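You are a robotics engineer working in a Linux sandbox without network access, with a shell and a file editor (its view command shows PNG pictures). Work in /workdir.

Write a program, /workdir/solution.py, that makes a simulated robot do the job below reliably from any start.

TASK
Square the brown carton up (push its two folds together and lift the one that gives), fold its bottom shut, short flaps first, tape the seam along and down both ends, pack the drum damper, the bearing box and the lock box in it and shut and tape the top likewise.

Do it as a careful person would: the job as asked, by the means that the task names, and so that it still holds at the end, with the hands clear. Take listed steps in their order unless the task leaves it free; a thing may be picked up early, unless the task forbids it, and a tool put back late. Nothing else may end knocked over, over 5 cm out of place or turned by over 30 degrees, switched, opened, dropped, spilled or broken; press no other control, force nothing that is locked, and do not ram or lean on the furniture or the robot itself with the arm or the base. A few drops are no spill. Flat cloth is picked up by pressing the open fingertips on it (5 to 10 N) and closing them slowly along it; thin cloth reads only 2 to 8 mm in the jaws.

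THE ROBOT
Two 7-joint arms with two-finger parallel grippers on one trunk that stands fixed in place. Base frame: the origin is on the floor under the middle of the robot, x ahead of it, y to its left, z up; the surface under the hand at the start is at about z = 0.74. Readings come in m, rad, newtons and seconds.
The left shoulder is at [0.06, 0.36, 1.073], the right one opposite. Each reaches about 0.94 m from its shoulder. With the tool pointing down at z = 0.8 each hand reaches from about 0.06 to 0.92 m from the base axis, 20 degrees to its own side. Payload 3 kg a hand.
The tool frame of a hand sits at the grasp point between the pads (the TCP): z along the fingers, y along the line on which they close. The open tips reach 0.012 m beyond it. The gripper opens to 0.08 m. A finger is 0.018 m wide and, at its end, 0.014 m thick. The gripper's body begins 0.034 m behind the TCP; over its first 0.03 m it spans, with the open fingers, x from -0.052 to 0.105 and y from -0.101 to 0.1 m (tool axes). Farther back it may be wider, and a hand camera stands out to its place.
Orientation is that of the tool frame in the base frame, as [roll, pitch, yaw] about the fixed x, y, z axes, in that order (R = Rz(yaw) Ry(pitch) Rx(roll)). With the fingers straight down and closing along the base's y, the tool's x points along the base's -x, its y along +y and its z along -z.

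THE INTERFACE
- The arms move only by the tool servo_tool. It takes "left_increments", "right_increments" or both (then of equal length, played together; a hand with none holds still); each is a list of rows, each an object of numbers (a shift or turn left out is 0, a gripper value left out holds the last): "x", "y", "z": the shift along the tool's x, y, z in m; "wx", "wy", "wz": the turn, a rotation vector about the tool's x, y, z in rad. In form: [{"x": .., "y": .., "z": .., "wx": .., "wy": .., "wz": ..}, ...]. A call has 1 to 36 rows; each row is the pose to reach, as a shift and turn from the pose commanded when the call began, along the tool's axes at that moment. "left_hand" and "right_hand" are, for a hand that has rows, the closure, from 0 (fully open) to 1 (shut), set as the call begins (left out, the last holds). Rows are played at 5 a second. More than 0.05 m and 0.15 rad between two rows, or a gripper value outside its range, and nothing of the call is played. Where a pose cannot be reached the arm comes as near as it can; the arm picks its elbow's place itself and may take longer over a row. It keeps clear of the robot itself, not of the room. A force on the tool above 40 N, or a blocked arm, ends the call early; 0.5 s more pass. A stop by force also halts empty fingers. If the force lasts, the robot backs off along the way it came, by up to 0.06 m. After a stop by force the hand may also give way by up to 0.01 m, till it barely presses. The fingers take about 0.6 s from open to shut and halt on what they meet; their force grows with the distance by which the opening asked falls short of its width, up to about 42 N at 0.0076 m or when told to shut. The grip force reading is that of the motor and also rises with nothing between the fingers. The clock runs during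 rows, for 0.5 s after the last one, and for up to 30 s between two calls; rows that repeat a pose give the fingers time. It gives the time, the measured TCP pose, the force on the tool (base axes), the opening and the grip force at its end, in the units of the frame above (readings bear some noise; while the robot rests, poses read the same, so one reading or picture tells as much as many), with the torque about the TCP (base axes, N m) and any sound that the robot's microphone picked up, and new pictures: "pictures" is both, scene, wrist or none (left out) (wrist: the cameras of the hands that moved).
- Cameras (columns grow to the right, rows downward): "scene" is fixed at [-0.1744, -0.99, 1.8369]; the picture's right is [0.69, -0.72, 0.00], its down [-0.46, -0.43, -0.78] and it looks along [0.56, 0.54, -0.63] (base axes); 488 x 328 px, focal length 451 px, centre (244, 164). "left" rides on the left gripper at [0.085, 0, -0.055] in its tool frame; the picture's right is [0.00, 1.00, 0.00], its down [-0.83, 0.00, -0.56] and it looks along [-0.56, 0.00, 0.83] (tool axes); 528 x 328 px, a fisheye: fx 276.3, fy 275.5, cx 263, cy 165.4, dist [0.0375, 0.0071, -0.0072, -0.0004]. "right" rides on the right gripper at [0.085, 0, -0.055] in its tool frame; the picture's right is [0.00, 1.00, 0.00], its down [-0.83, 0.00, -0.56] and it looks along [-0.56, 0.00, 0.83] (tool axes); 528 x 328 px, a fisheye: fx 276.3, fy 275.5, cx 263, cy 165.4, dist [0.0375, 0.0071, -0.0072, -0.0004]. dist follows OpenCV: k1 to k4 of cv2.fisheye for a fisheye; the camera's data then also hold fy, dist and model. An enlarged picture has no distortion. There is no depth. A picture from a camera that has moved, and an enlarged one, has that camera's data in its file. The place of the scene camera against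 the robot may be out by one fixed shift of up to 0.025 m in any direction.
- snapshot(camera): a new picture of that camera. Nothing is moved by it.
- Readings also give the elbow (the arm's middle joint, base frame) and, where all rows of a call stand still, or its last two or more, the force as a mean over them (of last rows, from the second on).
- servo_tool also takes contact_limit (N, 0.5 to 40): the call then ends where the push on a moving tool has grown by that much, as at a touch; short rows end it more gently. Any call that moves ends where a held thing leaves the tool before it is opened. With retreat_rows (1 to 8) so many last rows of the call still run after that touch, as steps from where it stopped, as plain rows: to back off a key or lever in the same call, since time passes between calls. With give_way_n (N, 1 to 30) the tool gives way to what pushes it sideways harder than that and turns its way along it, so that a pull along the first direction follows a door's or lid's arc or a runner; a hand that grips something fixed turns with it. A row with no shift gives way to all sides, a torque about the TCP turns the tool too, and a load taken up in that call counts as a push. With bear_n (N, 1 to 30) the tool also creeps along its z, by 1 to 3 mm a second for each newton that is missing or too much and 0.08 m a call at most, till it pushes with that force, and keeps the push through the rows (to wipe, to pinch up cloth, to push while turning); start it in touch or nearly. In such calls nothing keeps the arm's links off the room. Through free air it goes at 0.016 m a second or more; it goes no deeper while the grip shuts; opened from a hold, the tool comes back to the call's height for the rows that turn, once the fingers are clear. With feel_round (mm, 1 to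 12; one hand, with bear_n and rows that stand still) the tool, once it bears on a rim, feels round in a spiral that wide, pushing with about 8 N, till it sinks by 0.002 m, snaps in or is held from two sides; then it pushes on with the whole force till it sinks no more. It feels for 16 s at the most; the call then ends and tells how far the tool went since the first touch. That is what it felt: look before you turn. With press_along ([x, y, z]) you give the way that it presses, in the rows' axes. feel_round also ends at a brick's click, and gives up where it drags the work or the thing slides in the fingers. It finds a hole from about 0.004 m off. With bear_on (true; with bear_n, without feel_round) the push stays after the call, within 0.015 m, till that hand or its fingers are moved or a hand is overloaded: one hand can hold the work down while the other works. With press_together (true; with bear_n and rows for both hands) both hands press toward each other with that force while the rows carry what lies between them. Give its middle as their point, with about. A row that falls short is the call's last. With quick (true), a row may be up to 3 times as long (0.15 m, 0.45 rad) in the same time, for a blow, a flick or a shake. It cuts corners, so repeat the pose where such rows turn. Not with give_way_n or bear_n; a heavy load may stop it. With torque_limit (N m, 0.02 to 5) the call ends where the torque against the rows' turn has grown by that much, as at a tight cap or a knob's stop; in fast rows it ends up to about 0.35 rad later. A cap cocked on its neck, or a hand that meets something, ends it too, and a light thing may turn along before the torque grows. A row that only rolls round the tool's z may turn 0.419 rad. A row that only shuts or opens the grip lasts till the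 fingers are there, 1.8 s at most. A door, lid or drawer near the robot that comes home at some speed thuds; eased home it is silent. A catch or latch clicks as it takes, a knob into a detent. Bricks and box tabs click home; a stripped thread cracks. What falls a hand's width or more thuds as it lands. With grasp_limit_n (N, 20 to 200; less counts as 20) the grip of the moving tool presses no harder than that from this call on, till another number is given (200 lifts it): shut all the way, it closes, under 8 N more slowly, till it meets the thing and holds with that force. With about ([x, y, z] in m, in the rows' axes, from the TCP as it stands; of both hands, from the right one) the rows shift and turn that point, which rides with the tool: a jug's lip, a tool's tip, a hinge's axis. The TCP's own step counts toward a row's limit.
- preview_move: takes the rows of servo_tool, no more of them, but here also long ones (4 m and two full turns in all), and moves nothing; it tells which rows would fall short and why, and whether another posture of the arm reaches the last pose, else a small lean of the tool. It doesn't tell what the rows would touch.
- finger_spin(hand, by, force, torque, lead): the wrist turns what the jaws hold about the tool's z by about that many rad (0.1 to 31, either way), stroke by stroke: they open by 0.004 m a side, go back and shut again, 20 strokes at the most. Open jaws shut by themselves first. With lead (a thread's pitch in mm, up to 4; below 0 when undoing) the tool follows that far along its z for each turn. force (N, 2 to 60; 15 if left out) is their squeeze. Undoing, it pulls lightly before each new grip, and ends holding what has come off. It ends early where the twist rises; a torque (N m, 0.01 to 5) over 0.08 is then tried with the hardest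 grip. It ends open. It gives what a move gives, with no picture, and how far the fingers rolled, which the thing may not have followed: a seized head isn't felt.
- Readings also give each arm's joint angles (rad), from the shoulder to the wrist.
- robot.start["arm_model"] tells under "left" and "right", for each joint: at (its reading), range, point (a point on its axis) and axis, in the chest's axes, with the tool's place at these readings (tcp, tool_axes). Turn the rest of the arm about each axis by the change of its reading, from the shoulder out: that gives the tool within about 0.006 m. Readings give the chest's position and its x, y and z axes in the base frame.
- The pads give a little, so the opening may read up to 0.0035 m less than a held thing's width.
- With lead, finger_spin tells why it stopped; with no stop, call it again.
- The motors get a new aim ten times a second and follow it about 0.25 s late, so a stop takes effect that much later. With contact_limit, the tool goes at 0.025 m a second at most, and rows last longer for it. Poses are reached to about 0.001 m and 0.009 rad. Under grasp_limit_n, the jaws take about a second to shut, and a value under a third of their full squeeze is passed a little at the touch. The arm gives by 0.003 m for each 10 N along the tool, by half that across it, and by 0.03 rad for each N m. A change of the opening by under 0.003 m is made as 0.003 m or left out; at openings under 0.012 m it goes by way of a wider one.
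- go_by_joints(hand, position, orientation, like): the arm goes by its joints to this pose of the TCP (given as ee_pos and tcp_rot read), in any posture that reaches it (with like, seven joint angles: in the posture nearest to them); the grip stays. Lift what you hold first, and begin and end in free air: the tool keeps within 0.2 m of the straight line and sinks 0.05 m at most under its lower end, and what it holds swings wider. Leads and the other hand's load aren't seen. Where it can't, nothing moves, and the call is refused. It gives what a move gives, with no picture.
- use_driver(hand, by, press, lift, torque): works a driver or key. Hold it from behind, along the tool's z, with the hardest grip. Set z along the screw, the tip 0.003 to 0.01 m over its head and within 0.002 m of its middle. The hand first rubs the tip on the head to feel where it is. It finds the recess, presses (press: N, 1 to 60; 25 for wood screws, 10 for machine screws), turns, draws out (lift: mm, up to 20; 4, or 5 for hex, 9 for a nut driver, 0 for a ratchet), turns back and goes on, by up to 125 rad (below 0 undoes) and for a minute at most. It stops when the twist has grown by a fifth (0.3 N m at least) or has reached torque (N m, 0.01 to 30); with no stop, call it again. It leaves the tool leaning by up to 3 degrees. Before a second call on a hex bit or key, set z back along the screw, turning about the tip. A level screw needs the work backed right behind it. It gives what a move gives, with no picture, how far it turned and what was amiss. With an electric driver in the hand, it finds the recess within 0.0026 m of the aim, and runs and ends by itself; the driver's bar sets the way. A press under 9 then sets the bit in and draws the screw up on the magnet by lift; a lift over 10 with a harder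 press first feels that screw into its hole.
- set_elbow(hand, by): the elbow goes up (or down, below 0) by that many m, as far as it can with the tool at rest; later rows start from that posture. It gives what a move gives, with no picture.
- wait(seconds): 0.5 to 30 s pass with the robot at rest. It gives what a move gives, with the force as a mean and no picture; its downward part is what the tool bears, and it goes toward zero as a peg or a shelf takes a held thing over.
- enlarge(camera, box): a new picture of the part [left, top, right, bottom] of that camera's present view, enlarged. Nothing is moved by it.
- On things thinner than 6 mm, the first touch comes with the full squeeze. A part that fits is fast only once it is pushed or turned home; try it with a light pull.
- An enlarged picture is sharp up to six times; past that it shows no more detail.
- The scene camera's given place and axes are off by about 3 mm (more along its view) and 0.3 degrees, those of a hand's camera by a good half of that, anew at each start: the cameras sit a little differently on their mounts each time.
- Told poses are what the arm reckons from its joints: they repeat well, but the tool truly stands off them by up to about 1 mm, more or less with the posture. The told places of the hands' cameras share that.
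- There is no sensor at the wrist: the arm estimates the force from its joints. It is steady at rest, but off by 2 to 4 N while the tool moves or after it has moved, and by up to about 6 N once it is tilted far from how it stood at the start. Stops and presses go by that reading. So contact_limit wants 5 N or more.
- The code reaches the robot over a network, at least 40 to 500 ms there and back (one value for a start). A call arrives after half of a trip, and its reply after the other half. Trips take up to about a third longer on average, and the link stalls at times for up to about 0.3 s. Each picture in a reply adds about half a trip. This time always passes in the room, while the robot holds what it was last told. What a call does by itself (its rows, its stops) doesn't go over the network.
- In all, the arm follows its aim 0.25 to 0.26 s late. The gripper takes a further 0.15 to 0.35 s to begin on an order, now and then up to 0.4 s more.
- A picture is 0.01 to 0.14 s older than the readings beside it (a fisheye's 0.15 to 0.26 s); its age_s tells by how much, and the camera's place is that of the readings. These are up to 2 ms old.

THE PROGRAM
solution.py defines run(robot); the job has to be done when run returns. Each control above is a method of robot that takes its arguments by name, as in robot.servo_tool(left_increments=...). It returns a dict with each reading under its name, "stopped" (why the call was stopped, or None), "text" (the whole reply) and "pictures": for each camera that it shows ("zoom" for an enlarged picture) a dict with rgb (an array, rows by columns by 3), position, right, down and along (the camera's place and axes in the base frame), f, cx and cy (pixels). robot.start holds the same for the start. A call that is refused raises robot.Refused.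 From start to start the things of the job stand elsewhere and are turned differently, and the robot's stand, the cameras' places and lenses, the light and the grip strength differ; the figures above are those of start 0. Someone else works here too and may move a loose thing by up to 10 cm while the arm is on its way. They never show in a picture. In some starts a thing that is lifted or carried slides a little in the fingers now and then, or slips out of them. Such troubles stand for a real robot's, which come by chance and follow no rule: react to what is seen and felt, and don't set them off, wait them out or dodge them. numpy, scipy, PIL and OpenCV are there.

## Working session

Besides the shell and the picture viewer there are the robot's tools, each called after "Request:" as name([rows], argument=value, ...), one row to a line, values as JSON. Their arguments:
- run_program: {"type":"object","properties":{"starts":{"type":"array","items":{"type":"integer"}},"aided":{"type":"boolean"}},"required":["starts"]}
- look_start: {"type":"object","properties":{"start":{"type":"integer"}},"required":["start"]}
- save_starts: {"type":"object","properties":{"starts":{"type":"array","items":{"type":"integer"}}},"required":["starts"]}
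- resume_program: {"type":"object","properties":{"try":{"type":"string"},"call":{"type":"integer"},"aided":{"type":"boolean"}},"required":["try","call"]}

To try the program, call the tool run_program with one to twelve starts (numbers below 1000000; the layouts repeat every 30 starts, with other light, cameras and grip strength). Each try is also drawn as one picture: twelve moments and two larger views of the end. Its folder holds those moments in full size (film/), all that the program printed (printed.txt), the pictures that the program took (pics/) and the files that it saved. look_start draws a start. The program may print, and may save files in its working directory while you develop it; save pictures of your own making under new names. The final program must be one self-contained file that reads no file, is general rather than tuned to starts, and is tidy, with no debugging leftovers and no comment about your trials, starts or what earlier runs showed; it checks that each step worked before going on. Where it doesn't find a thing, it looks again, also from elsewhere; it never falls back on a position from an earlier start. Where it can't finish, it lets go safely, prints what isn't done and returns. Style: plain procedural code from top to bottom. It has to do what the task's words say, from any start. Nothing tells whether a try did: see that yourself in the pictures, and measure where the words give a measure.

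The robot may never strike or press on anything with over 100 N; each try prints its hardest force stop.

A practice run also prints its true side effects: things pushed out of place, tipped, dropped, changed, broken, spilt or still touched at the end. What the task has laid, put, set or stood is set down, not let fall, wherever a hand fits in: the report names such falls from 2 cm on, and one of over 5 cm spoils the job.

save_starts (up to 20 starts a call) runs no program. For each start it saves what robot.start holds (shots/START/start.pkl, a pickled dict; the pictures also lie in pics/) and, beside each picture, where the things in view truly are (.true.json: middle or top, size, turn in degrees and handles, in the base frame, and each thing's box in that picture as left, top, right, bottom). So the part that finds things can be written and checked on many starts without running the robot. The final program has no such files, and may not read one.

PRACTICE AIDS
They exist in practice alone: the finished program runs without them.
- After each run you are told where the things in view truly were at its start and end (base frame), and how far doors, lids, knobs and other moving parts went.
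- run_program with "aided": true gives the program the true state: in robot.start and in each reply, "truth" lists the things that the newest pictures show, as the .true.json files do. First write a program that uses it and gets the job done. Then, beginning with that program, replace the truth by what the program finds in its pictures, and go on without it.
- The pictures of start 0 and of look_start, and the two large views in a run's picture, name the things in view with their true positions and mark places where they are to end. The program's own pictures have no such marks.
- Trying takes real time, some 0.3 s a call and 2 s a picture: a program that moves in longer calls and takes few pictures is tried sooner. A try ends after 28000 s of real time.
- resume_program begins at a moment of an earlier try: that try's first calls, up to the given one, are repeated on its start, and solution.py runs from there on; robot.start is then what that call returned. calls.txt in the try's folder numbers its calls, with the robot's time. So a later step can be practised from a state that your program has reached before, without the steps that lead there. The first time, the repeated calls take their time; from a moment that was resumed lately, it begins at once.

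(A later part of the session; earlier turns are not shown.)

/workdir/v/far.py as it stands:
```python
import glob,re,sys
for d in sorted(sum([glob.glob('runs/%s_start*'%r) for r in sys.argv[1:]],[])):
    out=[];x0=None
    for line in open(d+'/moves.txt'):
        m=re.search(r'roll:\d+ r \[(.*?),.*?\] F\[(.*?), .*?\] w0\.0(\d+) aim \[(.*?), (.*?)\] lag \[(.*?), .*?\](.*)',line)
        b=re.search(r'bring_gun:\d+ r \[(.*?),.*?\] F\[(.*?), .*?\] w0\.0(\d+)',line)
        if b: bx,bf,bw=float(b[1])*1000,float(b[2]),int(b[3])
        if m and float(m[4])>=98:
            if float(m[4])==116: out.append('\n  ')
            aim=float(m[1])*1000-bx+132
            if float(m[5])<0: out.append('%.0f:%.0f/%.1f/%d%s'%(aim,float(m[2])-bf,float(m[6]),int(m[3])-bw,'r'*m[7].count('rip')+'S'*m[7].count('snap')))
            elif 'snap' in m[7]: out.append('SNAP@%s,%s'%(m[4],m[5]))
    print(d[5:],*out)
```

Request:
run_program(starts=[61,77,64,66,67,71,90,91], aided=true)

```text
start 61: the program ran to its end; ended at 989 s after 487 calls; force stops 0; side effects: none; picture: runs/063_start61/film.png
truly, at the start (base frame, m): drum damper middle [0.715, 0.014, 0.753], turned -8.0 degrees; brown carton inside top [0.702, -0.159, 0.818], turned -121.0 degrees; bearing box middle [0.693, 0.201, 0.752], turned -69.0 degrees; lock box middle [0.84, 0.207, 0.759], turned -35.0 degrees; brown carton right bottom flap middle [0.575, -0.293, 0.744], turned to -0.0 degrees (shut 90.0, open 0.0); brown carton back bottom flap middle [0.587, -0.265, 0.751], turned to 0.0 degrees (shut 90.0, open 0.0); brown carton right wall middle [0.648, -0.337, 0.744], turned to 2.0 degrees (shut 90.0, open 0.0); brown carton back wall middle [0.663, -0.311, 0.751], turned to 178.0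 degrees (shut 90.0, open 0.0); brown carton right top flap middle [0.721, -0.38, 0.744], turned to -0.0 degrees (shut 90.0, open 0.0); brown carton back top flap middle [0.74, -0.356, 0.751], turned to 0.0 degrees (shut 90.0, open 0.0); brown carton front bottom flap middle [0.664, -0.137, 0.742], turned to 0.0 degrees (shut 90.0, open 0.0); brown carton left bottom flap middle [0.683, -0.113, 0.748], turned to 0.0 degrees (shut 90.0, open 0.0); brown carton left wall middle [0.756, -0.156, 0.748], turned to 2.0 degrees (shut 90.0, open 0.0); red tape gun middle [0.752, -0.517, 0.769], turned -8.0 degrees; brown carton front top flap middle [0.816, -0.228, 0.742], turned to 0.0 degrees (shut 90.0, open 0.0); brown carton left top flap middle [0.828, -0.2, 0.748], turned to 0.0 degrees (shut 90.0, open 0.0)
truly, at the end (base frame, m): brown carton middle [0.646, -0.012, 0.866], turned 177.0 degrees; drum damper middle [0.69, 0.311, 0.753], turned 1.0 degrees; bearing box middle [0.689, 0.22, 0.752], turned 90.0 degrees; lock box middle [0.724, 0.4, 0.759], turned 0.0 degrees; brown carton right bottom flap middle [0.573, -0.086, 0.915], turned to 87.8 degrees (shut 90.0, open 0.0); brown carton back bottom flap middle [0.639, -0.135, 0.94], turned to 52.7 degrees (shut 90.0, open 0.0); brown carton front bottom flap middle [0.645, -0.042, 0.94], turned to 52.6 degrees (shut 90.0, open 0.0); brown carton right wall middle [0.535, -0.084, 0.866], turned to 89.1 degrees (shut 90.0, open 0.0); brown carton left bottom flap middle [0.711, -0.091, 0.915], turned to 87.8 degrees (shut 90.0, open 0.0); brown carton back wall middle [0.637, -0.165, 0.866], turned to 90.9 degrees (shut 90.0, open 0.0); brown carton left wall middle [0.749, -0.093, 0.866], turned to 89.1 degrees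 (shut 90.0, open 0.0); brown carton right top flap middle [0.535, -0.083, 0.782], turned to -0.0 degrees (shut 90.0, open 0.0); brown carton front top flap middle [0.646, -0.012, 0.778], turned to 1.4 degrees (shut 90.0, open 0.0); brown carton back top flap middle [0.637, -0.165, 0.778], turned to -0.1 degrees (shut 90.0, open 0.0); brown carton left top flap middle [0.749, -0.093, 0.782], turned to -0.0 degrees (shut 90.0, open 0.0); red tape gun middle [0.751, -0.515, 0.769], turned -7.0 degrees
truly, parts that move: brown carton right bottom flap turns from 90 (shut) to 0 (open) degrees: -0 at the start, -0 to 118.9 on the way, 87.8 at the end; brown carton back bottom flap turns from 90 (shut) to 0 (open) degrees: 0 at the start, -0.1 to 90.3 on the way, 52.7 at the end; brown carton right wall turns from 90 (shut) to 0 (open) degrees: 2 at the start, 2 to 135 on the way, 89.1 at the end; brown carton back wall turns from 90 (shut) to 0 (open) degrees: 178 at the start, 45 to 178 on the way, 90.9 at the end; brown carton right top flap turns from 90 (shut) to 0 (open) degrees: -0 at the start, -0 to -0 on the way, -0 at the end; brown carton back top flap turns from 90 (shut) to 0 (open) degrees: 0 at the start, -0.4 to 5.9 on the way, -0.1 at the end; brown carton front bottom flap turns from 90 (shut) to 0 (open) degrees: 0 at the start, 0 to 90.3 on the way, 52.6 at the end; brown carton left bottom flap turns from 90 (shut) to 0 (open) degrees: 0 at the start, 0 to 118.8 on the way, 87.8 at the end
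Taping the bottom anew: the tape does not stick.
Taping the bottom anew: the tape does not stick.
Taping the bottom anew: the tape does not stick.
Taping the bottom anew: the tape does not stick.
Taping the bottom anew: the tape does not stick.
Taping the bottom anew: the tape does not stick.
Taping the bottom anew: the tape does not stick.
Stopped: the tape does not hold the bottom shut. Not done: taping the bottom; turning the carton upright; spreading the top flaps; packing the drum damper; packing the bearing box; packing the lock box; folding the top shut; taping the top.

start 77: the program ran to its end; ended at 1032 s after 513 calls; force stops 0; side effects: drum damper was let fall 2 cm into its place; bearing box was let fall 4 cm into its place; lock box was let fall 2 cm into its place; picture: runs/063_start77/film.png
truly, at the start (base frame, m): brown carton middle [0.719, -0.174, 0.742], turned -78.0 degrees; drum damper middle [0.754, 0.09, 0.753], turned 17.0 degrees; brown carton inside top [0.675, -0.184, 0.818], turned -78.0 degrees; bearing box middle [0.707, 0.2, 0.752], turned -97.0 degrees; lock box middle [0.886, 0.179, 0.759], turned -8.0 degrees; brown carton front bottom flap middle [0.632, -0.193, 0.742], turned to 0.0 degrees (shut 90.0, open 0.0); brown carton back bottom flap middle [0.664, -0.34, 0.751], turned to 0.0 degrees (shut 90.0, open 0.0); brown carton left bottom flap middle [0.629, -0.163, 0.748], turned to 0.0 degrees (shut 90.0, open 0.0); brown carton left wall middle [0.712, -0.145, 0.748], turned to 2.0 degrees (shut 90.0, open 0.0); brown carton back wall middle [0.751, -0.321, 0.751], turned to 178.0 degrees (shut 90.0, open 0.0); brown carton left top flap middle [0.795, -0.127, 0.748], turned to 0.0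 degrees (shut 90.0, open 0.0); brown carton front top flap middle [0.806, -0.155, 0.742], turned to 0.0 degrees (shut 90.0, open 0.0); brown carton back top flap middle [0.838, -0.302, 0.751], turned to 0.0 degrees (shut 90.0, open 0.0); red tape gun middle [0.735, -0.541, 0.769], turned 3.0 degrees
truly, at the end (base frame, m): brown carton middle [0.657, -0.003, 0.792], turned -3.0 degrees; brown carton front top flap middle [0.655, -0.041, 0.843], turned to 90.0 degrees (shut 90.0, open 0.0); brown carton back top flap middle [0.656, -0.118, 0.843], turned to 89.8 degrees (shut 90.0, open 0.0); brown carton left top flap middle [0.587, -0.075, 0.839], turned to 89.7 degrees (shut 90.0, open 0.0); brown carton back wall middle [0.654, -0.156, 0.792], turned to 92.0 degrees (shut 90.0, open 0.0); brown carton right top flap middle [0.724, -0.084, 0.839], turned to 89.7 degrees (shut 90.0, open 0.0); brown carton left wall middle [0.549, -0.074, 0.792], turned to 88.0 degrees (shut 90.0, open 0.0); brown carton right wall middle [0.762, -0.085, 0.792], turned to 88.0 degrees (shut 90.0, open 0.0)
truly, parts that move: brown carton front bottom flap turns from 90 (shut) to 0 (open) degrees: 0 at the start, 0 to 90.3 on the way, 90 at the end; brown carton back bottom flap turns from 90 (shut) to 0 (open) degrees: 0 at the start, -0.2 to 90.2 on the way, 90 at the end; brown carton left bottom flap turns from 90 (shut) to 0 (open) degrees: 0 at the start, 0 to 119 on the way, 89.7 at the end; brown carton left wall turns from 90 (shut) to 0 (open) degrees: 2 at the start, 2 to 135 on the way, 88 at the end; brown carton back wall turns from 90 (shut) to 0 (open) degrees: 178 at the start, 45 to 178 on the way, 92 at the end; brown carton left top flap turns from 90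 (shut) to 0 (open) degrees: 0 at the start, 0 to 90 on the way, 89.7 at the end; brown carton front top flap turns from 90 (shut) to 0 (open) degrees: 0 at the start, -133.2 to 90.3 on the way, 90 at the end; brown carton back top flap turns from 90 (shut) to 0 (open) degrees: 0 at the start, -130.8 to 90.3 on the way, 89.8 at the end
Taping the top anew: the strip broke on the way.
The carton is packed and taped at the bottom and the top.

start 64: the program ran to its end; ended at 985 s after 441 calls; force stops 0; side effects: bearing box was let fall 4 cm into its place; picture: runs/063_start64/film.png
truly, at the start (base frame, m): brown carton middle [0.695, -0.17, 0.742], turned -105.0 degrees; drum damper middle [0.747, 0.044, 0.753], turned -24.0 degrees; brown carton inside top [0.652, -0.158, 0.818], turned -105.0 degrees; bearing box middle [0.67, 0.167, 0.752], turned -118.0 degrees; lock box middle [0.835, 0.206, 0.759], turned -10.0 degrees; brown carton back bottom flap middle [0.572, -0.292, 0.751], turned to 0.0 degrees (shut 90.0, open 0.0); brown carton back wall middle [0.658, -0.315, 0.751], turned to 178.0 degrees (shut 90.0, open 0.0); brown carton front bottom flap middle [0.609, -0.147, 0.742], turned to 0.0 degrees (shut 90.0, open 0.0); brown carton left bottom flap middle [0.621, -0.119, 0.748], turned to 0.0 degrees (shut 90.0, open 0.0); brown carton left wall middle [0.703, -0.14, 0.748], turned to 2.0 degrees (shut 90.0, open 0.0); brown carton back top flap middle [0.744, -0.337, 0.751], turned to 0.0 degrees (shut 90.0, open 0.0); brown carton front top flap middle [0.781, -0.192, 0.742], turned to 0.0 degrees (shut 90.0, open 0.0); brown carton left top flap middle [0.785, -0.162, 0.748], turned to 0.0 degrees (shut 90.0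, open 0.0)
truly, at the end (base frame, m): brown carton middle [0.659, -0.002, 0.792], turned -4.0 degrees; brown carton front top flap middle [0.656, -0.04, 0.843], turned to 90.2 degrees (shut 90.0, open 0.0); brown carton back top flap middle [0.656, -0.117, 0.843], turned to 90.0 degrees (shut 90.0, open 0.0); brown carton left top flap middle [0.588, -0.072, 0.839], turned to 89.9 degrees (shut 90.0, open 0.0); brown carton back wall middle [0.653, -0.155, 0.792], turned to 92.5 degrees (shut 90.0, open 0.0); brown carton right top flap middle [0.724, -0.085, 0.839], turned to 89.9 degrees (shut 90.0, open 0.0); brown carton left wall middle [0.549, -0.071, 0.792], turned to 87.5 degrees (shut 90.0, open 0.0); brown carton right wall middle [0.763, -0.087, 0.792], turned to 87.5 degrees (shut 90.0, open 0.0)
truly, parts that move: brown carton back bottom flap turns from 90 (shut) to 0 (open) degrees: 0 at the start, -0.2 to 90.1 on the way, 90 at the end; brown carton back wall turns from 90 (shut) to 0 (open) degrees: 178 at the start, 45 to 178 on the way, 92.5 at the end; brown carton front bottom flap turns from 90 (shut) to 0 (open) degrees: 0 at the start, 0 to 90.1 on the way, 90 at the end; brown carton left bottom flap turns from 90 (shut) to 0 (open) degrees: 0 at the start, 0 to 117 on the way, 89.7 at the end; brown carton left wall turns from 90 (shut) to 0 (open) degrees: 2 at the start, 2 to 135 on the way, 87.5 at the end; brown carton back top flap turns from 90 (shut) to 0 (open) degrees: 0 at the start, -129.3 to 90.3 on the way, 90 at the end; brown carton front top flap turns from 90 (shut) to 0 (open) degrees: 0 at the start, -133.8 to 90.3 on the way, 90.2 at the end; brown carton left top flap turns from 90 (shut) to 0 (open) degrees: 0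 at the start, 0 to 90 on the way, 89.9 at the end
Taping the bottom anew: a hand was held up (it fell short).
The carton is packed and taped at the bottom and the top.

start 66: the program ran to its end; ended at 846 s after 365 calls; force stops 0; side effects: drum damper was let fall 3 cm into its place; bearing box was let fall 3 cm into its place; picture: runs/063_start66/film.png
truly, at the start (base frame, m): brown carton middle [0.692, -0.172, 0.742], turned -63.0 degrees; drum damper middle [0.761, 0.059, 0.753], turned -41.0 degrees; brown carton inside top [0.653, -0.192, 0.818], turned -63.0 degrees; bearing box middle [0.61, 0.147, 0.752], turned -84.0 degrees; lock box middle [0.791, 0.185, 0.759], turned -11.0 degrees; brown carton front bottom flap middle [0.613, -0.212, 0.742], turned to 0.0 degrees (shut 90.0, open 0.0); brown carton left bottom flap middle [0.603, -0.183, 0.748], turned to 0.0 degrees (shut 90.0, open 0.0); brown carton back bottom flap middle [0.68, -0.346, 0.751], turned to 0.0 degrees (shut 90.0, open 0.0); brown carton left wall middle [0.679, -0.145, 0.748], turned to 2.0 degrees (shut 90.0, open 0.0); brown carton back wall middle [0.759, -0.306, 0.751], turned to 178.0 degrees (shut 90.0, open 0.0); brown carton left top flap middle [0.755, -0.107, 0.748], turned to 0.0 degrees (shut 90.0, open 0.0); brown carton front top flap middle [0.772, -0.133, 0.742], turned to 0.0 degrees (shut 90.0, open 0.0); red tape gun middle [0.762, -0.5, 0.769], turned 6.0 degrees; brown carton back top flap middle [0.839, -0.267, 0.751], turned to 0.0 degrees (shut 90.0, open 0.0)
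truly, at the end (base frame, m): brown carton middle [0.66, 0.006, 0.792], turned -3.0 degrees; brown carton front top flap middle [0.659, -0.032, 0.843], turned to 90.2 degrees (shut 90.0, open 0.0); brown carton back top flap middle [0.658, -0.109, 0.843], turned to 89.9 degrees (shut 90.0, open 0.0); brown carton left top flap middle [0.59, -0.066, 0.839], turned to 89.9 degrees (shut 90.0, open 0.0); brown carton back wall middle [0.656, -0.147, 0.792], turned to 91.5 degrees (shut 90.0, open 0.0); brown carton right top flap middle [0.727, -0.075, 0.839], turned to 89.9 degrees (shut 90.0, open 0.0); brown carton left wall middle [0.552, -0.065, 0.792], turned to 88.5 degrees (shut 90.0, open 0.0); brown carton right wall middle [0.765, -0.076, 0.792], turned to 88.5 degrees (shut 90.0, open 0.0); red tape gun middle [0.769, -0.5, 0.769], turned 6.0 degrees
truly, parts that move: brown carton front bottom flap turns from 90 (shut) to 0 (open) degrees: 0 at the start, 0 to 90.3 on the way, 90 at the end; brown carton left bottom flap turns from 90 (shut) to 0 (open) degrees: 0 at the start, 0 to 118.4 on the way, 89.7 at the end; brown carton back bottom flap turns from 90 (shut) to 0 (open) degrees: 0 at the start, 0 to 90.3 on the way, 90 at the end; brown carton left wall turns from 90 (shut) to 0 (open) degrees: 2 at the start, 2 to 135 on the way, 88.5 at the end; brown carton back wall turns from 90 (shut) to 0 (open) degrees: 178 at the start, 45 to 178 on the way, 91.5 at the end; brown carton left top flap turns from 90 (shut) to 0 (open) degrees: 0 at the start, 0 to 90 on the way, 89.9 at the end; brown carton front top flap turns from 90 (shut) to 0 (open) degrees: 0 at the start, -130.6 to 90.3 on the way, 90.2 at the end; brown carton back top flap turns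 from 90 (shut) to 0 (open) degrees: 0 at the start, -128.2 to 90.2 on the way, 89.9 at the end
The carton is packed and taped at the bottom and the top.

start 67: the program ran to its end; ended at 1001 s after 458 calls; force stops 0; side effects: bearing box was let fall 4 cm into its place; picture: runs/063_start67/film.png
truly, at the start (base frame, m): drum damper middle [0.707, 0.069, 0.753], turned -24.0 degrees; brown carton inside top [0.657, -0.159, 0.818], turned -110.0 degrees; bearing box middle [0.623, 0.184, 0.752], turned -77.0 degrees; lock box middle [0.796, 0.163, 0.759], turned -8.0 degrees; brown carton back bottom flap middle [0.565, -0.285, 0.751], turned to 0.0 degrees (shut 90.0, open 0.0); brown carton right bottom flap middle [0.558, -0.315, 0.744], turned to -0.0 degrees (shut 90.0, open 0.0); brown carton back wall middle [0.648, -0.315, 0.751], turned to 178.0 degrees (shut 90.0, open 0.0); brown carton right wall middle [0.638, -0.344, 0.744], turned to 2.0 degrees (shut 90.0, open 0.0); brown carton front bottom flap middle [0.616, -0.144, 0.742], turned to 0.0 degrees (shut 90.0, open 0.0); brown carton left bottom flap middle [0.63, -0.117, 0.748], turned to 0.0 degrees (shut 90.0, open 0.0); brown carton back top flap middle [0.732, -0.346, 0.751], turned to 0.0 degrees (shut 90.0, open 0.0); brown carton right top flap middle [0.718, -0.373, 0.744], turned to -0.0 degrees (shut 90.0, open 0.0); brown carton left wall middle [0.71, -0.146, 0.748], turned to 2.0 degrees (shut 90.0, open 0.0); brown carton front top flap middle [0.783, -0.205, 0.742], turned to 0.0 degrees (shut 90.0, open 0.0); brown carton left top flap middle [0.789, -0.175, 0.748], turned to 0.0 degrees (shut 90.0, open 0.0)
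truly, at the end (base frame, m): brown carton middle [0.659, -0.004, 0.792], turned -4.0 degrees; brown carton back top flap middle [0.657, -0.12, 0.844], turned to 89.0 degrees (shut 90.0, open 0.0); brown carton front top flap middle [0.656, -0.042, 0.844], turned to 89.3 degrees (shut 90.0, open 0.0); brown carton left top flap middle [0.588, -0.074, 0.839], turned to 89.7 degrees (shut 90.0, open 0.0); brown carton back wall middle [0.654, -0.158, 0.792], turned to 92.5 degrees (shut 90.0, open 0.0); brown carton right top flap middle [0.725, -0.088, 0.839], turned to 89.7 degrees (shut 90.0, open 0.0); brown carton left wall middle [0.55, -0.073, 0.792], turned to 87.5 degrees (shut 90.0, open 0.0); brown carton right wall middle [0.763, -0.089, 0.792], turned to 87.5 degrees (shut 90.0, open 0.0)
truly, parts that move: brown carton back bottom flap turns from 90 (shut) to 0 (open) degrees: 0 at the start, -0.2 to 90 on the way, 90 at the end; brown carton right bottom flap turns from 90 (shut) to 0 (open) degrees: -0 at the start, -0 to 117.8 on the way, 89.7 at the end; brown carton back wall turns from 90 (shut) to 0 (open) degrees: 178 at the start, 45 to 178 on the way, 92.5 at the end; brown carton right wall turns from 90 (shut) to 0 (open) degrees: 2 at the start, 2 to 135 on the way, 87.5 at the end; brown carton front bottom flap turns from 90 (shut) to 0 (open) degrees: 0 at the start, 0 to 90.3 on the way, 90 at the end; brown carton left bottom flap turns from 90 (shut) to 0 (open) degrees: 0 at the start, 0 to 117.8 on the way, 89.7 at the end; brown carton back top flap turns from 90 (shut) to 0 (open) degrees: 0 at the start, -129.4 to 90.1 on the way, 89 at the end; brown carton right top flap turns from 90 (shut) to 0 (open) degrees: -0 at the start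, -0 to 89.8 on the way, 89.7 at the end
Taping the top anew: a hand was held up (it fell short).
The carton is packed and taped at the bottom and the top.

start 71: the program ran to its end; ended at 952 s after 512 calls; force stops 0; side effects: none; picture: runs/063_start71/film.png
truly, at the start (base frame, m): brown carton middle [0.717, -0.159, 0.742], turned -111.0 degrees; drum damper middle [0.785, 0.017, 0.753], turned -6.0 degrees; brown carton inside top [0.675, -0.143, 0.818], turned -111.0 degrees; bearing box middle [0.704, 0.188, 0.752], turned -74.0 degrees; lock box middle [0.861, 0.111, 0.759], turned -16.0 degrees; brown carton back bottom flap middle [0.581, -0.268, 0.751], turned to 0.0 degrees (shut 90.0, open 0.0); brown carton right bottom flap middle [0.574, -0.298, 0.744], turned to -0.0 degrees (shut 90.0, open 0.0); brown carton back wall middle [0.664, -0.299, 0.751], turned to 178.0 degrees (shut 90.0, open 0.0); brown carton right wall middle [0.654, -0.328, 0.744], turned to 2.0 degrees (shut 90.0, open 0.0); brown carton front bottom flap middle [0.634, -0.128, 0.742], turned to 0.0 degrees (shut 90.0, open 0.0); brown carton back top flap middle [0.747, -0.331, 0.751], turned to 0.0 degrees (shut 90.0, open 0.0); brown carton right top flap middle [0.733, -0.357, 0.744], turned to -0.0 degrees (shut 90.0, open 0.0); brown carton left bottom flap middle [0.648, -0.101, 0.748], turned to 0.0 degrees (shut 90.0, open 0.0); brown carton left wall middle [0.728, -0.131, 0.748], turned to 2.0 degrees (shut 90.0, open 0.0); brown carton front top flap middle [0.8, -0.19, 0.742], turned to 0.0 degrees (shut 90.0, open 0.0); brown carton left top flap middle [0.807, -0.161, 0.748], turned to 0.0 degrees (shut 90.0, open 0.0)
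truly, at the end (base frame, m): brown carton middle [0.64, 0.002, 0.866], turned -178.0 degrees; drum damper middle [0.722, 0.301, 0.753], turned 0.0 degrees; bearing box middle [0.721, 0.211, 0.752], turned -90.0 degrees; lock box middle [0.721, 0.391, 0.759], turned 0.0 degrees; brown carton right bottom flap middle [0.574, -0.078, 0.915], turned to 87.3 degrees (shut 90.0, open 0.0); brown carton back bottom flap middle [0.645, -0.122, 0.94], turned to 52.5 degrees (shut 90.0, open 0.0); brown carton front bottom flap middle [0.641, -0.029, 0.94], turned to 52.4 degrees (shut 90.0, open 0.0); brown carton right wall middle [0.536, -0.079, 0.866], turned to 89.8 degrees (shut 90.0, open 0.0); brown carton left bottom flap middle [0.712, -0.072, 0.915], turned to 87.3 degrees (shut 90.0, open 0.0); brown carton back wall middle [0.646, -0.152, 0.866], turned to 90.2 degrees (shut 90.0, open 0.0); brown carton left wall middle [0.75, -0.071, 0.866], turned to 89.8 degrees (shut 90.0, open 0.0); brown carton right top flap middle [0.536, -0.079, 0.782], turned to -0.0 degrees (shut 90.0, open 0.0); brown carton front top flap middle [0.64, 0.001, 0.778], turned to 1.4 degrees (shut 90.0, open 0.0); brown carton back top flap middle [0.646, -0.152, 0.778], turned to 0.0 degrees (shut 90.0, open 0.0); brown carton left top flap middle [0.75, -0.071, 0.782], turned to -0.0 degrees (shut 90.0, open 0.0); red tape gun middle [0.82, -0.486, 0.769], turned 17.0 degrees
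truly, parts that move: brown carton back bottom flap turns from 90 (shut) to 0 (open) degrees: 0 at the start, -0.1 to 90.3 on the way, 52.5 at the end; brown carton right bottom flap turns from 90 (shut) to 0 (open) degrees: -0 at the start, -0 to 118.1 on the way, 87.3 at the end; brown carton back wall turns from 90 (shut) to 0 (open) degrees: 178 at the start, 45 to 178 on the way, 90.2 at the end; brown carton right wall turns from 90 (shut) to 0 (open) degrees: 2 at the start, 2 to 135 on the way, 89.8 at the end; brown carton front bottom flap turns from 90 (shut) to 0 (open) degrees: 0 at the start, 0 to 90.3 on the way, 52.4 at the end; brown carton back top flap turns from 90 (shut) to 0 (open) degrees: 0 at the start, -0.6 to 4.6 on the way, 0 at the end; brown carton right top flap turns from 90 (shut) to 0 (open) degrees: -0 at the start, -0 to -0 on the way, -0 at the end; brown carton left bottom flap turns from 90 (shut) to 0 (open) degrees: 0 at the start, 0 to 116.7 on the way, 87.3 at the end
Taping the bottom anew: the tape does not stick.
Taping the bottom anew: the tape does not stick.
Taping the bottom anew: the tape does not stick.
Taping the bottom anew: the tape does not stick.
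Taping the bottom anew: the tape does not stick.
Taping the bottom anew: the tape does not stick.
Taping the bottom anew: the tape does not stick.
Stopped: the tape does not hold the bottom shut. Not done: taping the bottom; turning the carton upright; spreading the top flaps; packing the drum damper; packing the bearing box; packing the lock box; folding the top shut; taping the top.

start 90: the program ran to its end; ended at 934 s after 435 calls; force stops 0; side effects: drum damper was let fall 3 cm into its place; picture: runs/063_start90/film.png
truly, at the start (base frame, m): brown carton middle [0.751, -0.132, 0.742], turned -108.0 degrees; drum damper middle [0.657, 0.073, 0.753], turned 12.0 degrees; brown carton inside top [0.709, -0.118, 0.818], turned -108.0 degrees; bearing box middle [0.701, 0.171, 0.752], turned -73.0 degrees; lock box middle [0.859, 0.174, 0.759], turned 8.0 degrees; brown carton back bottom flap middle [0.62, -0.247, 0.751], turned to 0.0 degrees (shut 90.0, open 0.0); brown carton right bottom flap middle [0.614, -0.277, 0.744], turned to -0.0 degrees (shut 90.0, open 0.0); brown carton back wall middle [0.704, -0.274, 0.751], turned to 178.0 degrees (shut 90.0, open 0.0); brown carton front bottom flap middle [0.666, -0.104, 0.742], turned to 0.0 degrees (shut 90.0, open 0.0); brown carton back top flap middle [0.789, -0.302, 0.751], turned to 0.0 degrees (shut 90.0, open 0.0); brown carton left bottom flap middle [0.68, -0.077, 0.748], turned to 0.0 degrees (shut 90.0, open 0.0); brown carton left wall middle [0.76, -0.103, 0.748], turned to 2.0 degrees (shut 90.0, open 0.0); brown carton front top flap middle [0.835, -0.16, 0.742], turned to 0.0 degrees (shut 90.0, open 0.0); brown carton left top flap middle [0.841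, -0.13, 0.748], turned to 0.0 degrees (shut 90.0, open 0.0)
truly, at the end (base frame, m): brown carton middle [0.657, -0.001, 0.792], turned -2.0 degrees; brown carton front top flap middle [0.656, -0.039, 0.843], turned to 90.2 degrees (shut 90.0, open 0.0); brown carton back top flap middle [0.658, -0.117, 0.843], turned to 90.0 degrees (shut 90.0, open 0.0); brown carton left top flap middle [0.588, -0.074, 0.839], turned to 89.9 degrees (shut 90.0, open 0.0); brown carton back wall middle [0.657, -0.155, 0.792], turned to 92.0 degrees (shut 90.0, open 0.0); brown carton right top flap middle [0.725, -0.081, 0.839], turned to 89.9 degrees (shut 90.0, open 0.0); brown carton left wall middle [0.55, -0.075, 0.792], turned to 88.0 degrees (shut 90.0, open 0.0); brown carton right wall middle [0.764, -0.081, 0.792], turned to 88.0 degrees (shut 90.0, open 0.0)
truly, parts that move: brown carton back bottom flap turns from 90 (shut) to 0 (open) degrees: 0 at the start, -0.1 to 90.2 on the way, 90 at the end; brown carton right bottom flap turns from 90 (shut) to 0 (open) degrees: -0 at the start, -0 to 117.6 on the way, 89.7 at the end; brown carton back wall turns from 90 (shut) to 0 (open) degrees: 178 at the start, 45 to 178 on the way, 92 at the end; brown carton front bottom flap turns from 90 (shut) to 0 (open) degrees: 0 at the start, 0 to 90.3 on the way, 90 at the end; brown carton back top flap turns from 90 (shut) to 0 (open) degrees: 0 at the start, -129.8 to 90.3 on the way, 90 at the end; brown carton left bottom flap turns from 90 (shut) to 0 (open) degrees: 0 at the start, 0 to 118.1 on the way, 89.7 at the end; brown carton left wall turns from 90 (shut) to 0 (open) degrees: 2 at the start, 2 to 135 on the way, 88 at the end; brown carton front top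 flap turns from 90 (shut) to 0 (open) degrees: 0 at the start, -129 to 90.3 on the way, 90.2 at the end
Taping the bottom anew: the strip broke on the way.
The carton is packed and taped at the bottom and the top.

start 91: the program ran to its end; ended at 825 s after 370 calls; force stops 0; side effects: drum damper was let fall 3 cm into its place; bearing box was let fall 4 cm into its place; lock box was let fall 2 cm into its place; picture: runs/063_start91/film.png
truly, at the start (base frame, m): drum damper middle [0.715, 0.015, 0.753], turned -8.0 degrees; brown carton inside top [0.702, -0.159, 0.818], turned -121.0 degrees; bearing box middle [0.693, 0.201, 0.752], turned -69.0 degrees; lock box middle [0.84, 0.207, 0.759], turned -35.0 degrees; brown carton back bottom flap middle [0.587, -0.265, 0.751], turned to 0.0 degrees (shut 90.0, open 0.0); brown carton right bottom flap middle [0.575, -0.293, 0.744], turned to -0.0 degrees (shut 90.0, open 0.0); brown carton back wall middle [0.663, -0.311, 0.751], turned to 178.0 degrees (shut 90.0, open 0.0); brown carton back top flap middle [0.74, -0.356, 0.751], turned to 0.0 degrees (shut 90.0, open 0.0); brown carton front bottom flap middle [0.664, -0.136, 0.742], turned to 0.0 degrees (shut 90.0, open 0.0); brown carton left bottom flap middle [0.683, -0.112, 0.748], turned to 0.0 degrees (shut 90.0, open 0.0); brown carton left wall middle [0.756, -0.156, 0.748], turned to 2.0 degrees (shut 90.0, open 0.0); brown carton front top flap middle [0.816, -0.227, 0.742], turned to 0.0 degrees (shut 90.0, open 0.0); red tape gun middle [0.752, -0.517, 0.769], turned -8.0 degrees; brown carton left top flap middle [0.829, -0.199, 0.748], turned to 0.0 degrees (shut 90.0, open 0.0)
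truly, at the end (base frame, m): brown carton middle [0.658, -0.002, 0.792], turned -2.0 degrees; brown carton front top flap middle [0.656, -0.04, 0.843], turned to 90.2 degrees (shut 90.0, open 0.0); brown carton back top flap middle [0.656, -0.117, 0.843], turned to 90.0 degrees (shut 90.0, open 0.0); brown carton left top flap middle [0.587, -0.075, 0.839], turned to 89.9 degrees (shut 90.0, open 0.0); brown carton back wall middle [0.654, -0.156, 0.792], turned to 91.2 degrees (shut 90.0, open 0.0); brown carton right top flap middle [0.725, -0.082, 0.839], turned to 89.9 degrees (shut 90.0, open 0.0); brown carton left wall middle [0.549, -0.075, 0.792], turned to 88.8 degrees (shut 90.0, open 0.0); brown carton right wall middle [0.763, -0.083, 0.792], turned to 88.8 degrees (shut 90.0, open 0.0); red tape gun middle [0.757, -0.515, 0.769], turned -6.0 degrees
truly, parts that move: brown carton back bottom flap turns from 90 (shut) to 0 (open) degrees: 0 at the start, -0.3 to 90.3 on the way, 90 at the end; brown carton right bottom flap turns from 90 (shut) to 0 (open) degrees: -0 at the start, -0 to 117.2 on the way, 89.7 at the end; brown carton back wall turns from 90 (shut) to 0 (open) degrees: 178 at the start, 45 to 178 on the way, 91.2 at the end; brown carton back top flap turns from 90 (shut) to 0 (open) degrees: 0 at the start, -130.6 to 90.3 on the way, 90 at the end; brown carton front bottom flap turns from 90 (shut) to 0 (open) degrees: 0 at the start, 0 to 90.3 on the way, 90 at the end; brown carton left bottom flap turns from 90 (shut) to 0 (open) degrees: 0 at the start, 0 to 119.6 on the way, 89.7 at the end; brown carton left wall turns from 90 (shut) to 0 (open) degrees: 2 at the start, 2 to 135 on the way, 88.8 at the end; brown carton front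 top flap turns from 90 (shut) to 0 (open) degrees: 0 at the start, -132.2 to 90.3 on the way, 90.2 at the end
The carton is packed and taped at the bottom and the top.
```

```bash
cd /workdir; python3 v/far.py 063; grep -h "short" runs/063_start*/seen.txt | grep "  ! " | cut -c1-400
```

```text
063_start61 
   118:4/1.7/0 113:4/2.8/2 110:5/2.9/4 108:4/2.8/5 108:5/2.8/7 
   116:4/1.0/0 111:5/2.3/2 107:6/2.7/5 106:4/2.4/5 
   117:0/1.5/0 110:4/3.7/2 107:4/4.4/5 106:4/4.4/5 
   117:3/1.7/0 110:6/4.7/1 107:6/5.3/2 106:6/5.9/4 105:4/4.7/5 
   116:-0/1.9/0 111:3/6.1/0 108:3/6.5/2 107:2/6.1/4 
   116:1/2.1/0 111:4/6.5/0 108:4/6.7/1 107:3/6.8/2 
   117:5/1.8/0 112:6/3.4/2 109:5/4.0/4 108:4/3.4/5
063_start64 
   117:0/2.2/0 112:4/5.9/0r 109:4/5.4/0 107:5/6.1/4 107:3/4.9/4r 
   117:1/2.5/0 114:3/5.3/0r 112:3/5.3/0r 
   118:5/5.5/0r 118:5/5.8/0 117:4/4.9/0r
063_start66 
   116:2/0.9/0 110:4/6.5/0r 109:4/7.6/3r 
   118:4/6.0/0r 117:5/6.7/0 117:4/6.5/3r
063_start67 
   117:0/0.6/0 112:4/5.2/0r 112:5/6.1/0r 
   118:5/5.3/0r 117:5/6.4/0 116:3/6.5/0r 
   117:2/2.8/0 114:6/6.3/0r 113:5/6.4/0r
063_start71 
   117:5/3.0/0 113:5/4.9/2 111:6/5.3/4 111:5/4.8/4 
   116:4/2.8/0 112:6/4.7/2 109:6/4.6/4 109:5/4.5/5 
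   116:3/1.9/0 112:4/3.8/2 109:5/4.2/4 108:5/4.1/5 
   116:3/2.1/0 112:4/4.6/1 110:4/4.5/4 110:3/4.1/4 
   116:1/2.4/0 110:4/5.7/2 109:5/6.5/4 108:2/5.8/5 
   116:2/2.8/0 110:4/5.6/4 109:3/5.9/4 108:4/5.6/5 
   117:4/2.1/0 113:6/4.3/1 111:6/4.2/4 111:3/4.1/4
063_start77 
   116:0/1.2/0 111:4/6.1/0r 109:5/6.3/0 108:4/6.0/4r 
   116:0/1.4/0 112:2/4.7/0 110:2/5.3/0 109:3/5.1/4r 
   117:4/2.5/0 114:6/3.3/0r 112:6/4.2/4 112:5/3.2/4 SNAP@99.0,11.5 
   117:4/3.1/0 113:7/5.1/0r 110:7/5.8/4 111:8/5.3/4
063_start90 
   116:1/1.3/0 110:5/7.4/3r 110:5/6.9/3 SNAP@99.0,11.5 
   116:3/2.6/0 112:5/5.7/3r 111:4/5.6/3r 
   118:6/5.1/3r 118:6/5.1/3 118:3/3.8/3r
063_start91 
   116:1/1.3/0 111:4/6.3/0 109:4/6.4/1 108:3/6.2/1r 
   117:2/2.9/0 113:4/5.6/0r 112:4/6.2/1 110:3/4.9/3rS
  ! #156 short [('left', [0.5658, 0.0018, 0.9773], [0.0062, 0.4336])] []
  ! #355 short [('left', [0.678, -0.0203, 0.8786], [0.0064, 0.5075])] []
```

```bash
cd /workdir; for d in 063_start64 063_start67 063_start66 062_start78; do echo $d; grep -E "bear_down|lay_tape|tape_seam|across|fold_long_flaps:10[5-6]" runs/$d/moves.txt | sed -E 's/ Q4 \[[^]]*\]//' | cut -c1-100 | awk '{ if ($3 ~ /bear_down/) {last=$0; n++} else { if (last!="") print n" x "last; last=""; n=0; if ($3 ~ /lay_tape|tape_seam/) print } }' | head -12; done
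```

```text
063_start64
3 x #98 t224 bear_down:1043 l [0.5848, -0.08, 0.9339] F[-3.0, 1.0, 10.0] w0.0511
#156 t334 lay_tape:1322 l [0.5646, 0.0006, 0.9833] F[-1.0, 0.0, -1.0] w0.0518
#163 t349 tape_seam:1371 l [0.5446, 0.0995, 1.1337] F[-2.0, -2.0, -1.0] w0.0518
1 x #187 t408 bear_down:1043 l [0.5839, -0.0883, 0.9347] F[-1.0, -0.0, 10.0] w0.0518
#216 t466 lay_tape:1322 l [0.5639, -0.0075, 0.9797] F[-2.0, -1.0, -1.0] w0.0518 heard: rip
#217 t471 lay_tape:1323 l [0.6736, -0.0286, 0.9529] F[-3.0, -1.0, -1.0] w0.0640
4 x #221 t478 bear_down:1043 l [0.6735, -0.0282, 0.9337] F[-4.0, -0.0, 9.0] w0.0637
#237 t526 tape_seam:1371 l [0.6543, 0.0719, 1.0774] F[-3.0, -1.0, -3.0] w0.0640
1 x #366 t820 bear_down:1043 l [0.5798, -0.0717, 0.8603] F[-4.0, -1.0, 13.0] w0.0514
#396 t881 lay_tape:1322 l [0.5603, 0.009, 0.904] F[-3.0, -0.0, -2.0] w0.0522
#397 t886 lay_tape:1323 l [0.6788, -0.0168, 0.8781] F[-2.0, 0.0, -2.0] w0.0640
2 x #399 t890 bear_down:1043 l [0.6793, -0.017, 0.8595] F[-5.0, 0.0, 8.0] w0.0640
063_start67
1 x #118 t258 bear_down:1043 l [0.5856, -0.0786, 0.9343] F[1.0, -2.0, 11.0] w0.0514
#150 t323 lay_tape:1322 l [0.5655, 0.0024, 0.9789] F[0.0, -2.0, -0.0] w0.0520
#151 t327 lay_tape:1323 l [0.6756, -0.0195, 0.953] F[0.0, 2.0, -1.0] w0.0640
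3 x #154 t332 bear_down:1043 l [0.6749, -0.02, 0.9334] F[-1.0, 2.0, 9.0] w0.0641
#169 t378 tape_seam:1371 l [0.6551, 0.0801, 1.0794] F[0.0, 0.0, -1.0] w0.0640
2 x #299 t665 bear_down:1043 l [0.5806, -0.0762, 0.8596] F[-0.0, -2.0, 13.0] w0.0512
#354 t771 lay_tape:1322 l [0.5609, 0.0041, 0.9089] F[1.0, -3.0, -1.0] w0.0516
#355 t775 lay_tape:1323 l [0.6768, -0.0235, 0.8841] F[0.0, 2.0, 0.0] w0.0636
#362 t789 tape_seam:1371 l [0.6571, 0.0775, 1.0341] F[0.0, 2.0, -1.0] w0.0636
1 x #385 t843 bear_down:1043 l [0.5848, -0.0746, 0.8607] F[-1.0, 1.0, 12.0] w0.0516
#414 t901 lay_tape:1322 l [0.5647, 0.0055, 0.9049] F[-0.0, -2.0, 1.0] w0.0516
#415 t905 lay_tape:1323 l [0.6811, -0.024, 0.8796] F[-0.0, 3.0, 1.0] w0.0636
063_start66
1 x #108 t249 bear_down:1043 l [0.5852, -0.0692, 0.9341] F[-1.0, -0.0, 9.0] w0.0510
#138 t313 lay_tape:1322 l [0.5654, 0.0118, 0.9787] F[0.0, -2.0, -2.0] w0.0517
#139 t317 lay_tape:1323 l [0.6735, -0.0101, 0.9534] F[-0.0, 1.0, 1.0] w0.0636
3 x #142 t322 bear_down:1043 l [0.6737, -0.01, 0.9336] F[-3.0, 1.0, 11.0] w0.0638
#159 t373 tape_seam:1371 l [0.6528, 0.0902, 1.0784] F[-1.0, 2.0, 1.0] w0.0636
2 x #290 t678 bear_down:1043 l [0.5832, -0.0675, 0.8598] F[-1.0, -0.0, 10.0] w0.0512
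#320 t738 lay_tape:1322 l [0.563, 0.0141, 0.9046] F[-0.0, 0.0, -2.0] w0.0521
#321 t744 lay_tape:1323 l [0.6814, -0.0115, 0.8789] F[0.0, 0.0, 3.0] w0.0640
4 x #325 t750 bear_down:1043 l [0.6808, -0.0117, 0.8592] F[-4.0, 3.0, 13.0] w0.0643
#340 t798 tape_seam:1371 l [0.6605, 0.0889, 1.0032] F[2.0, 1.0, 0.0] w0.0640
062_start78
3 x #121 t269 bear_down:1043 l [0.5861, -0.0827, 0.9341] F[-0.0, -0.0, 14.0] w0.0514
#164 t347 lay_tape:1321 l [0.5665, -0.0024, 0.9832] F[1.0, -2.0, 0.0] w0.0519
#165 t352 lay_tape:1322 l [0.671, -0.026, 0.9591] F[1.0, -1.0, 1.0] w0.0640
#172 t365 tape_seam:1370 l [0.6499, 0.0742, 1.1092] F[2.0, -1.0, -1.0] w0.0640
2 x #196 t417 bear_down:1043 l [0.5824, -0.0928, 0.9342] F[-2.0, 0.0, 12.0] w0.0518
#224 t470 lay_tape:1321 l [0.5615, -0.0122, 0.9789] F[0.0, 0.0, -1.0] w0.0519 heard: rip
#225 t474 lay_tape:1322 l [0.6698, -0.0324, 0.9529] F[2.0, -0.0, 1.0] w0.0640
3 x #228 t479 bear_down:1043 l [0.67, -0.0336, 0.9339] F[-1.0, 1.0, 11.0] w0.0638
#245 t526 tape_seam:1370 l [0.6494, 0.0666, 1.0792] F[2.0, 0.0, 0.0] w0.0640
1 x #374 t799 bear_down:1043 l [0.58, -0.0814, 0.8599] F[-1.0, -0.0, 12.0] w0.0517
#403 t852 lay_tape:1321 l [0.5597, -0.0011, 0.9054] F[-0.0, -2.0, 0.0] w0.0519
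#404 t857 lay_tape:1322 l [0.6739, -0.0224, 0.8789] F[2.0, -0.0, -0.0] w0.0640
```

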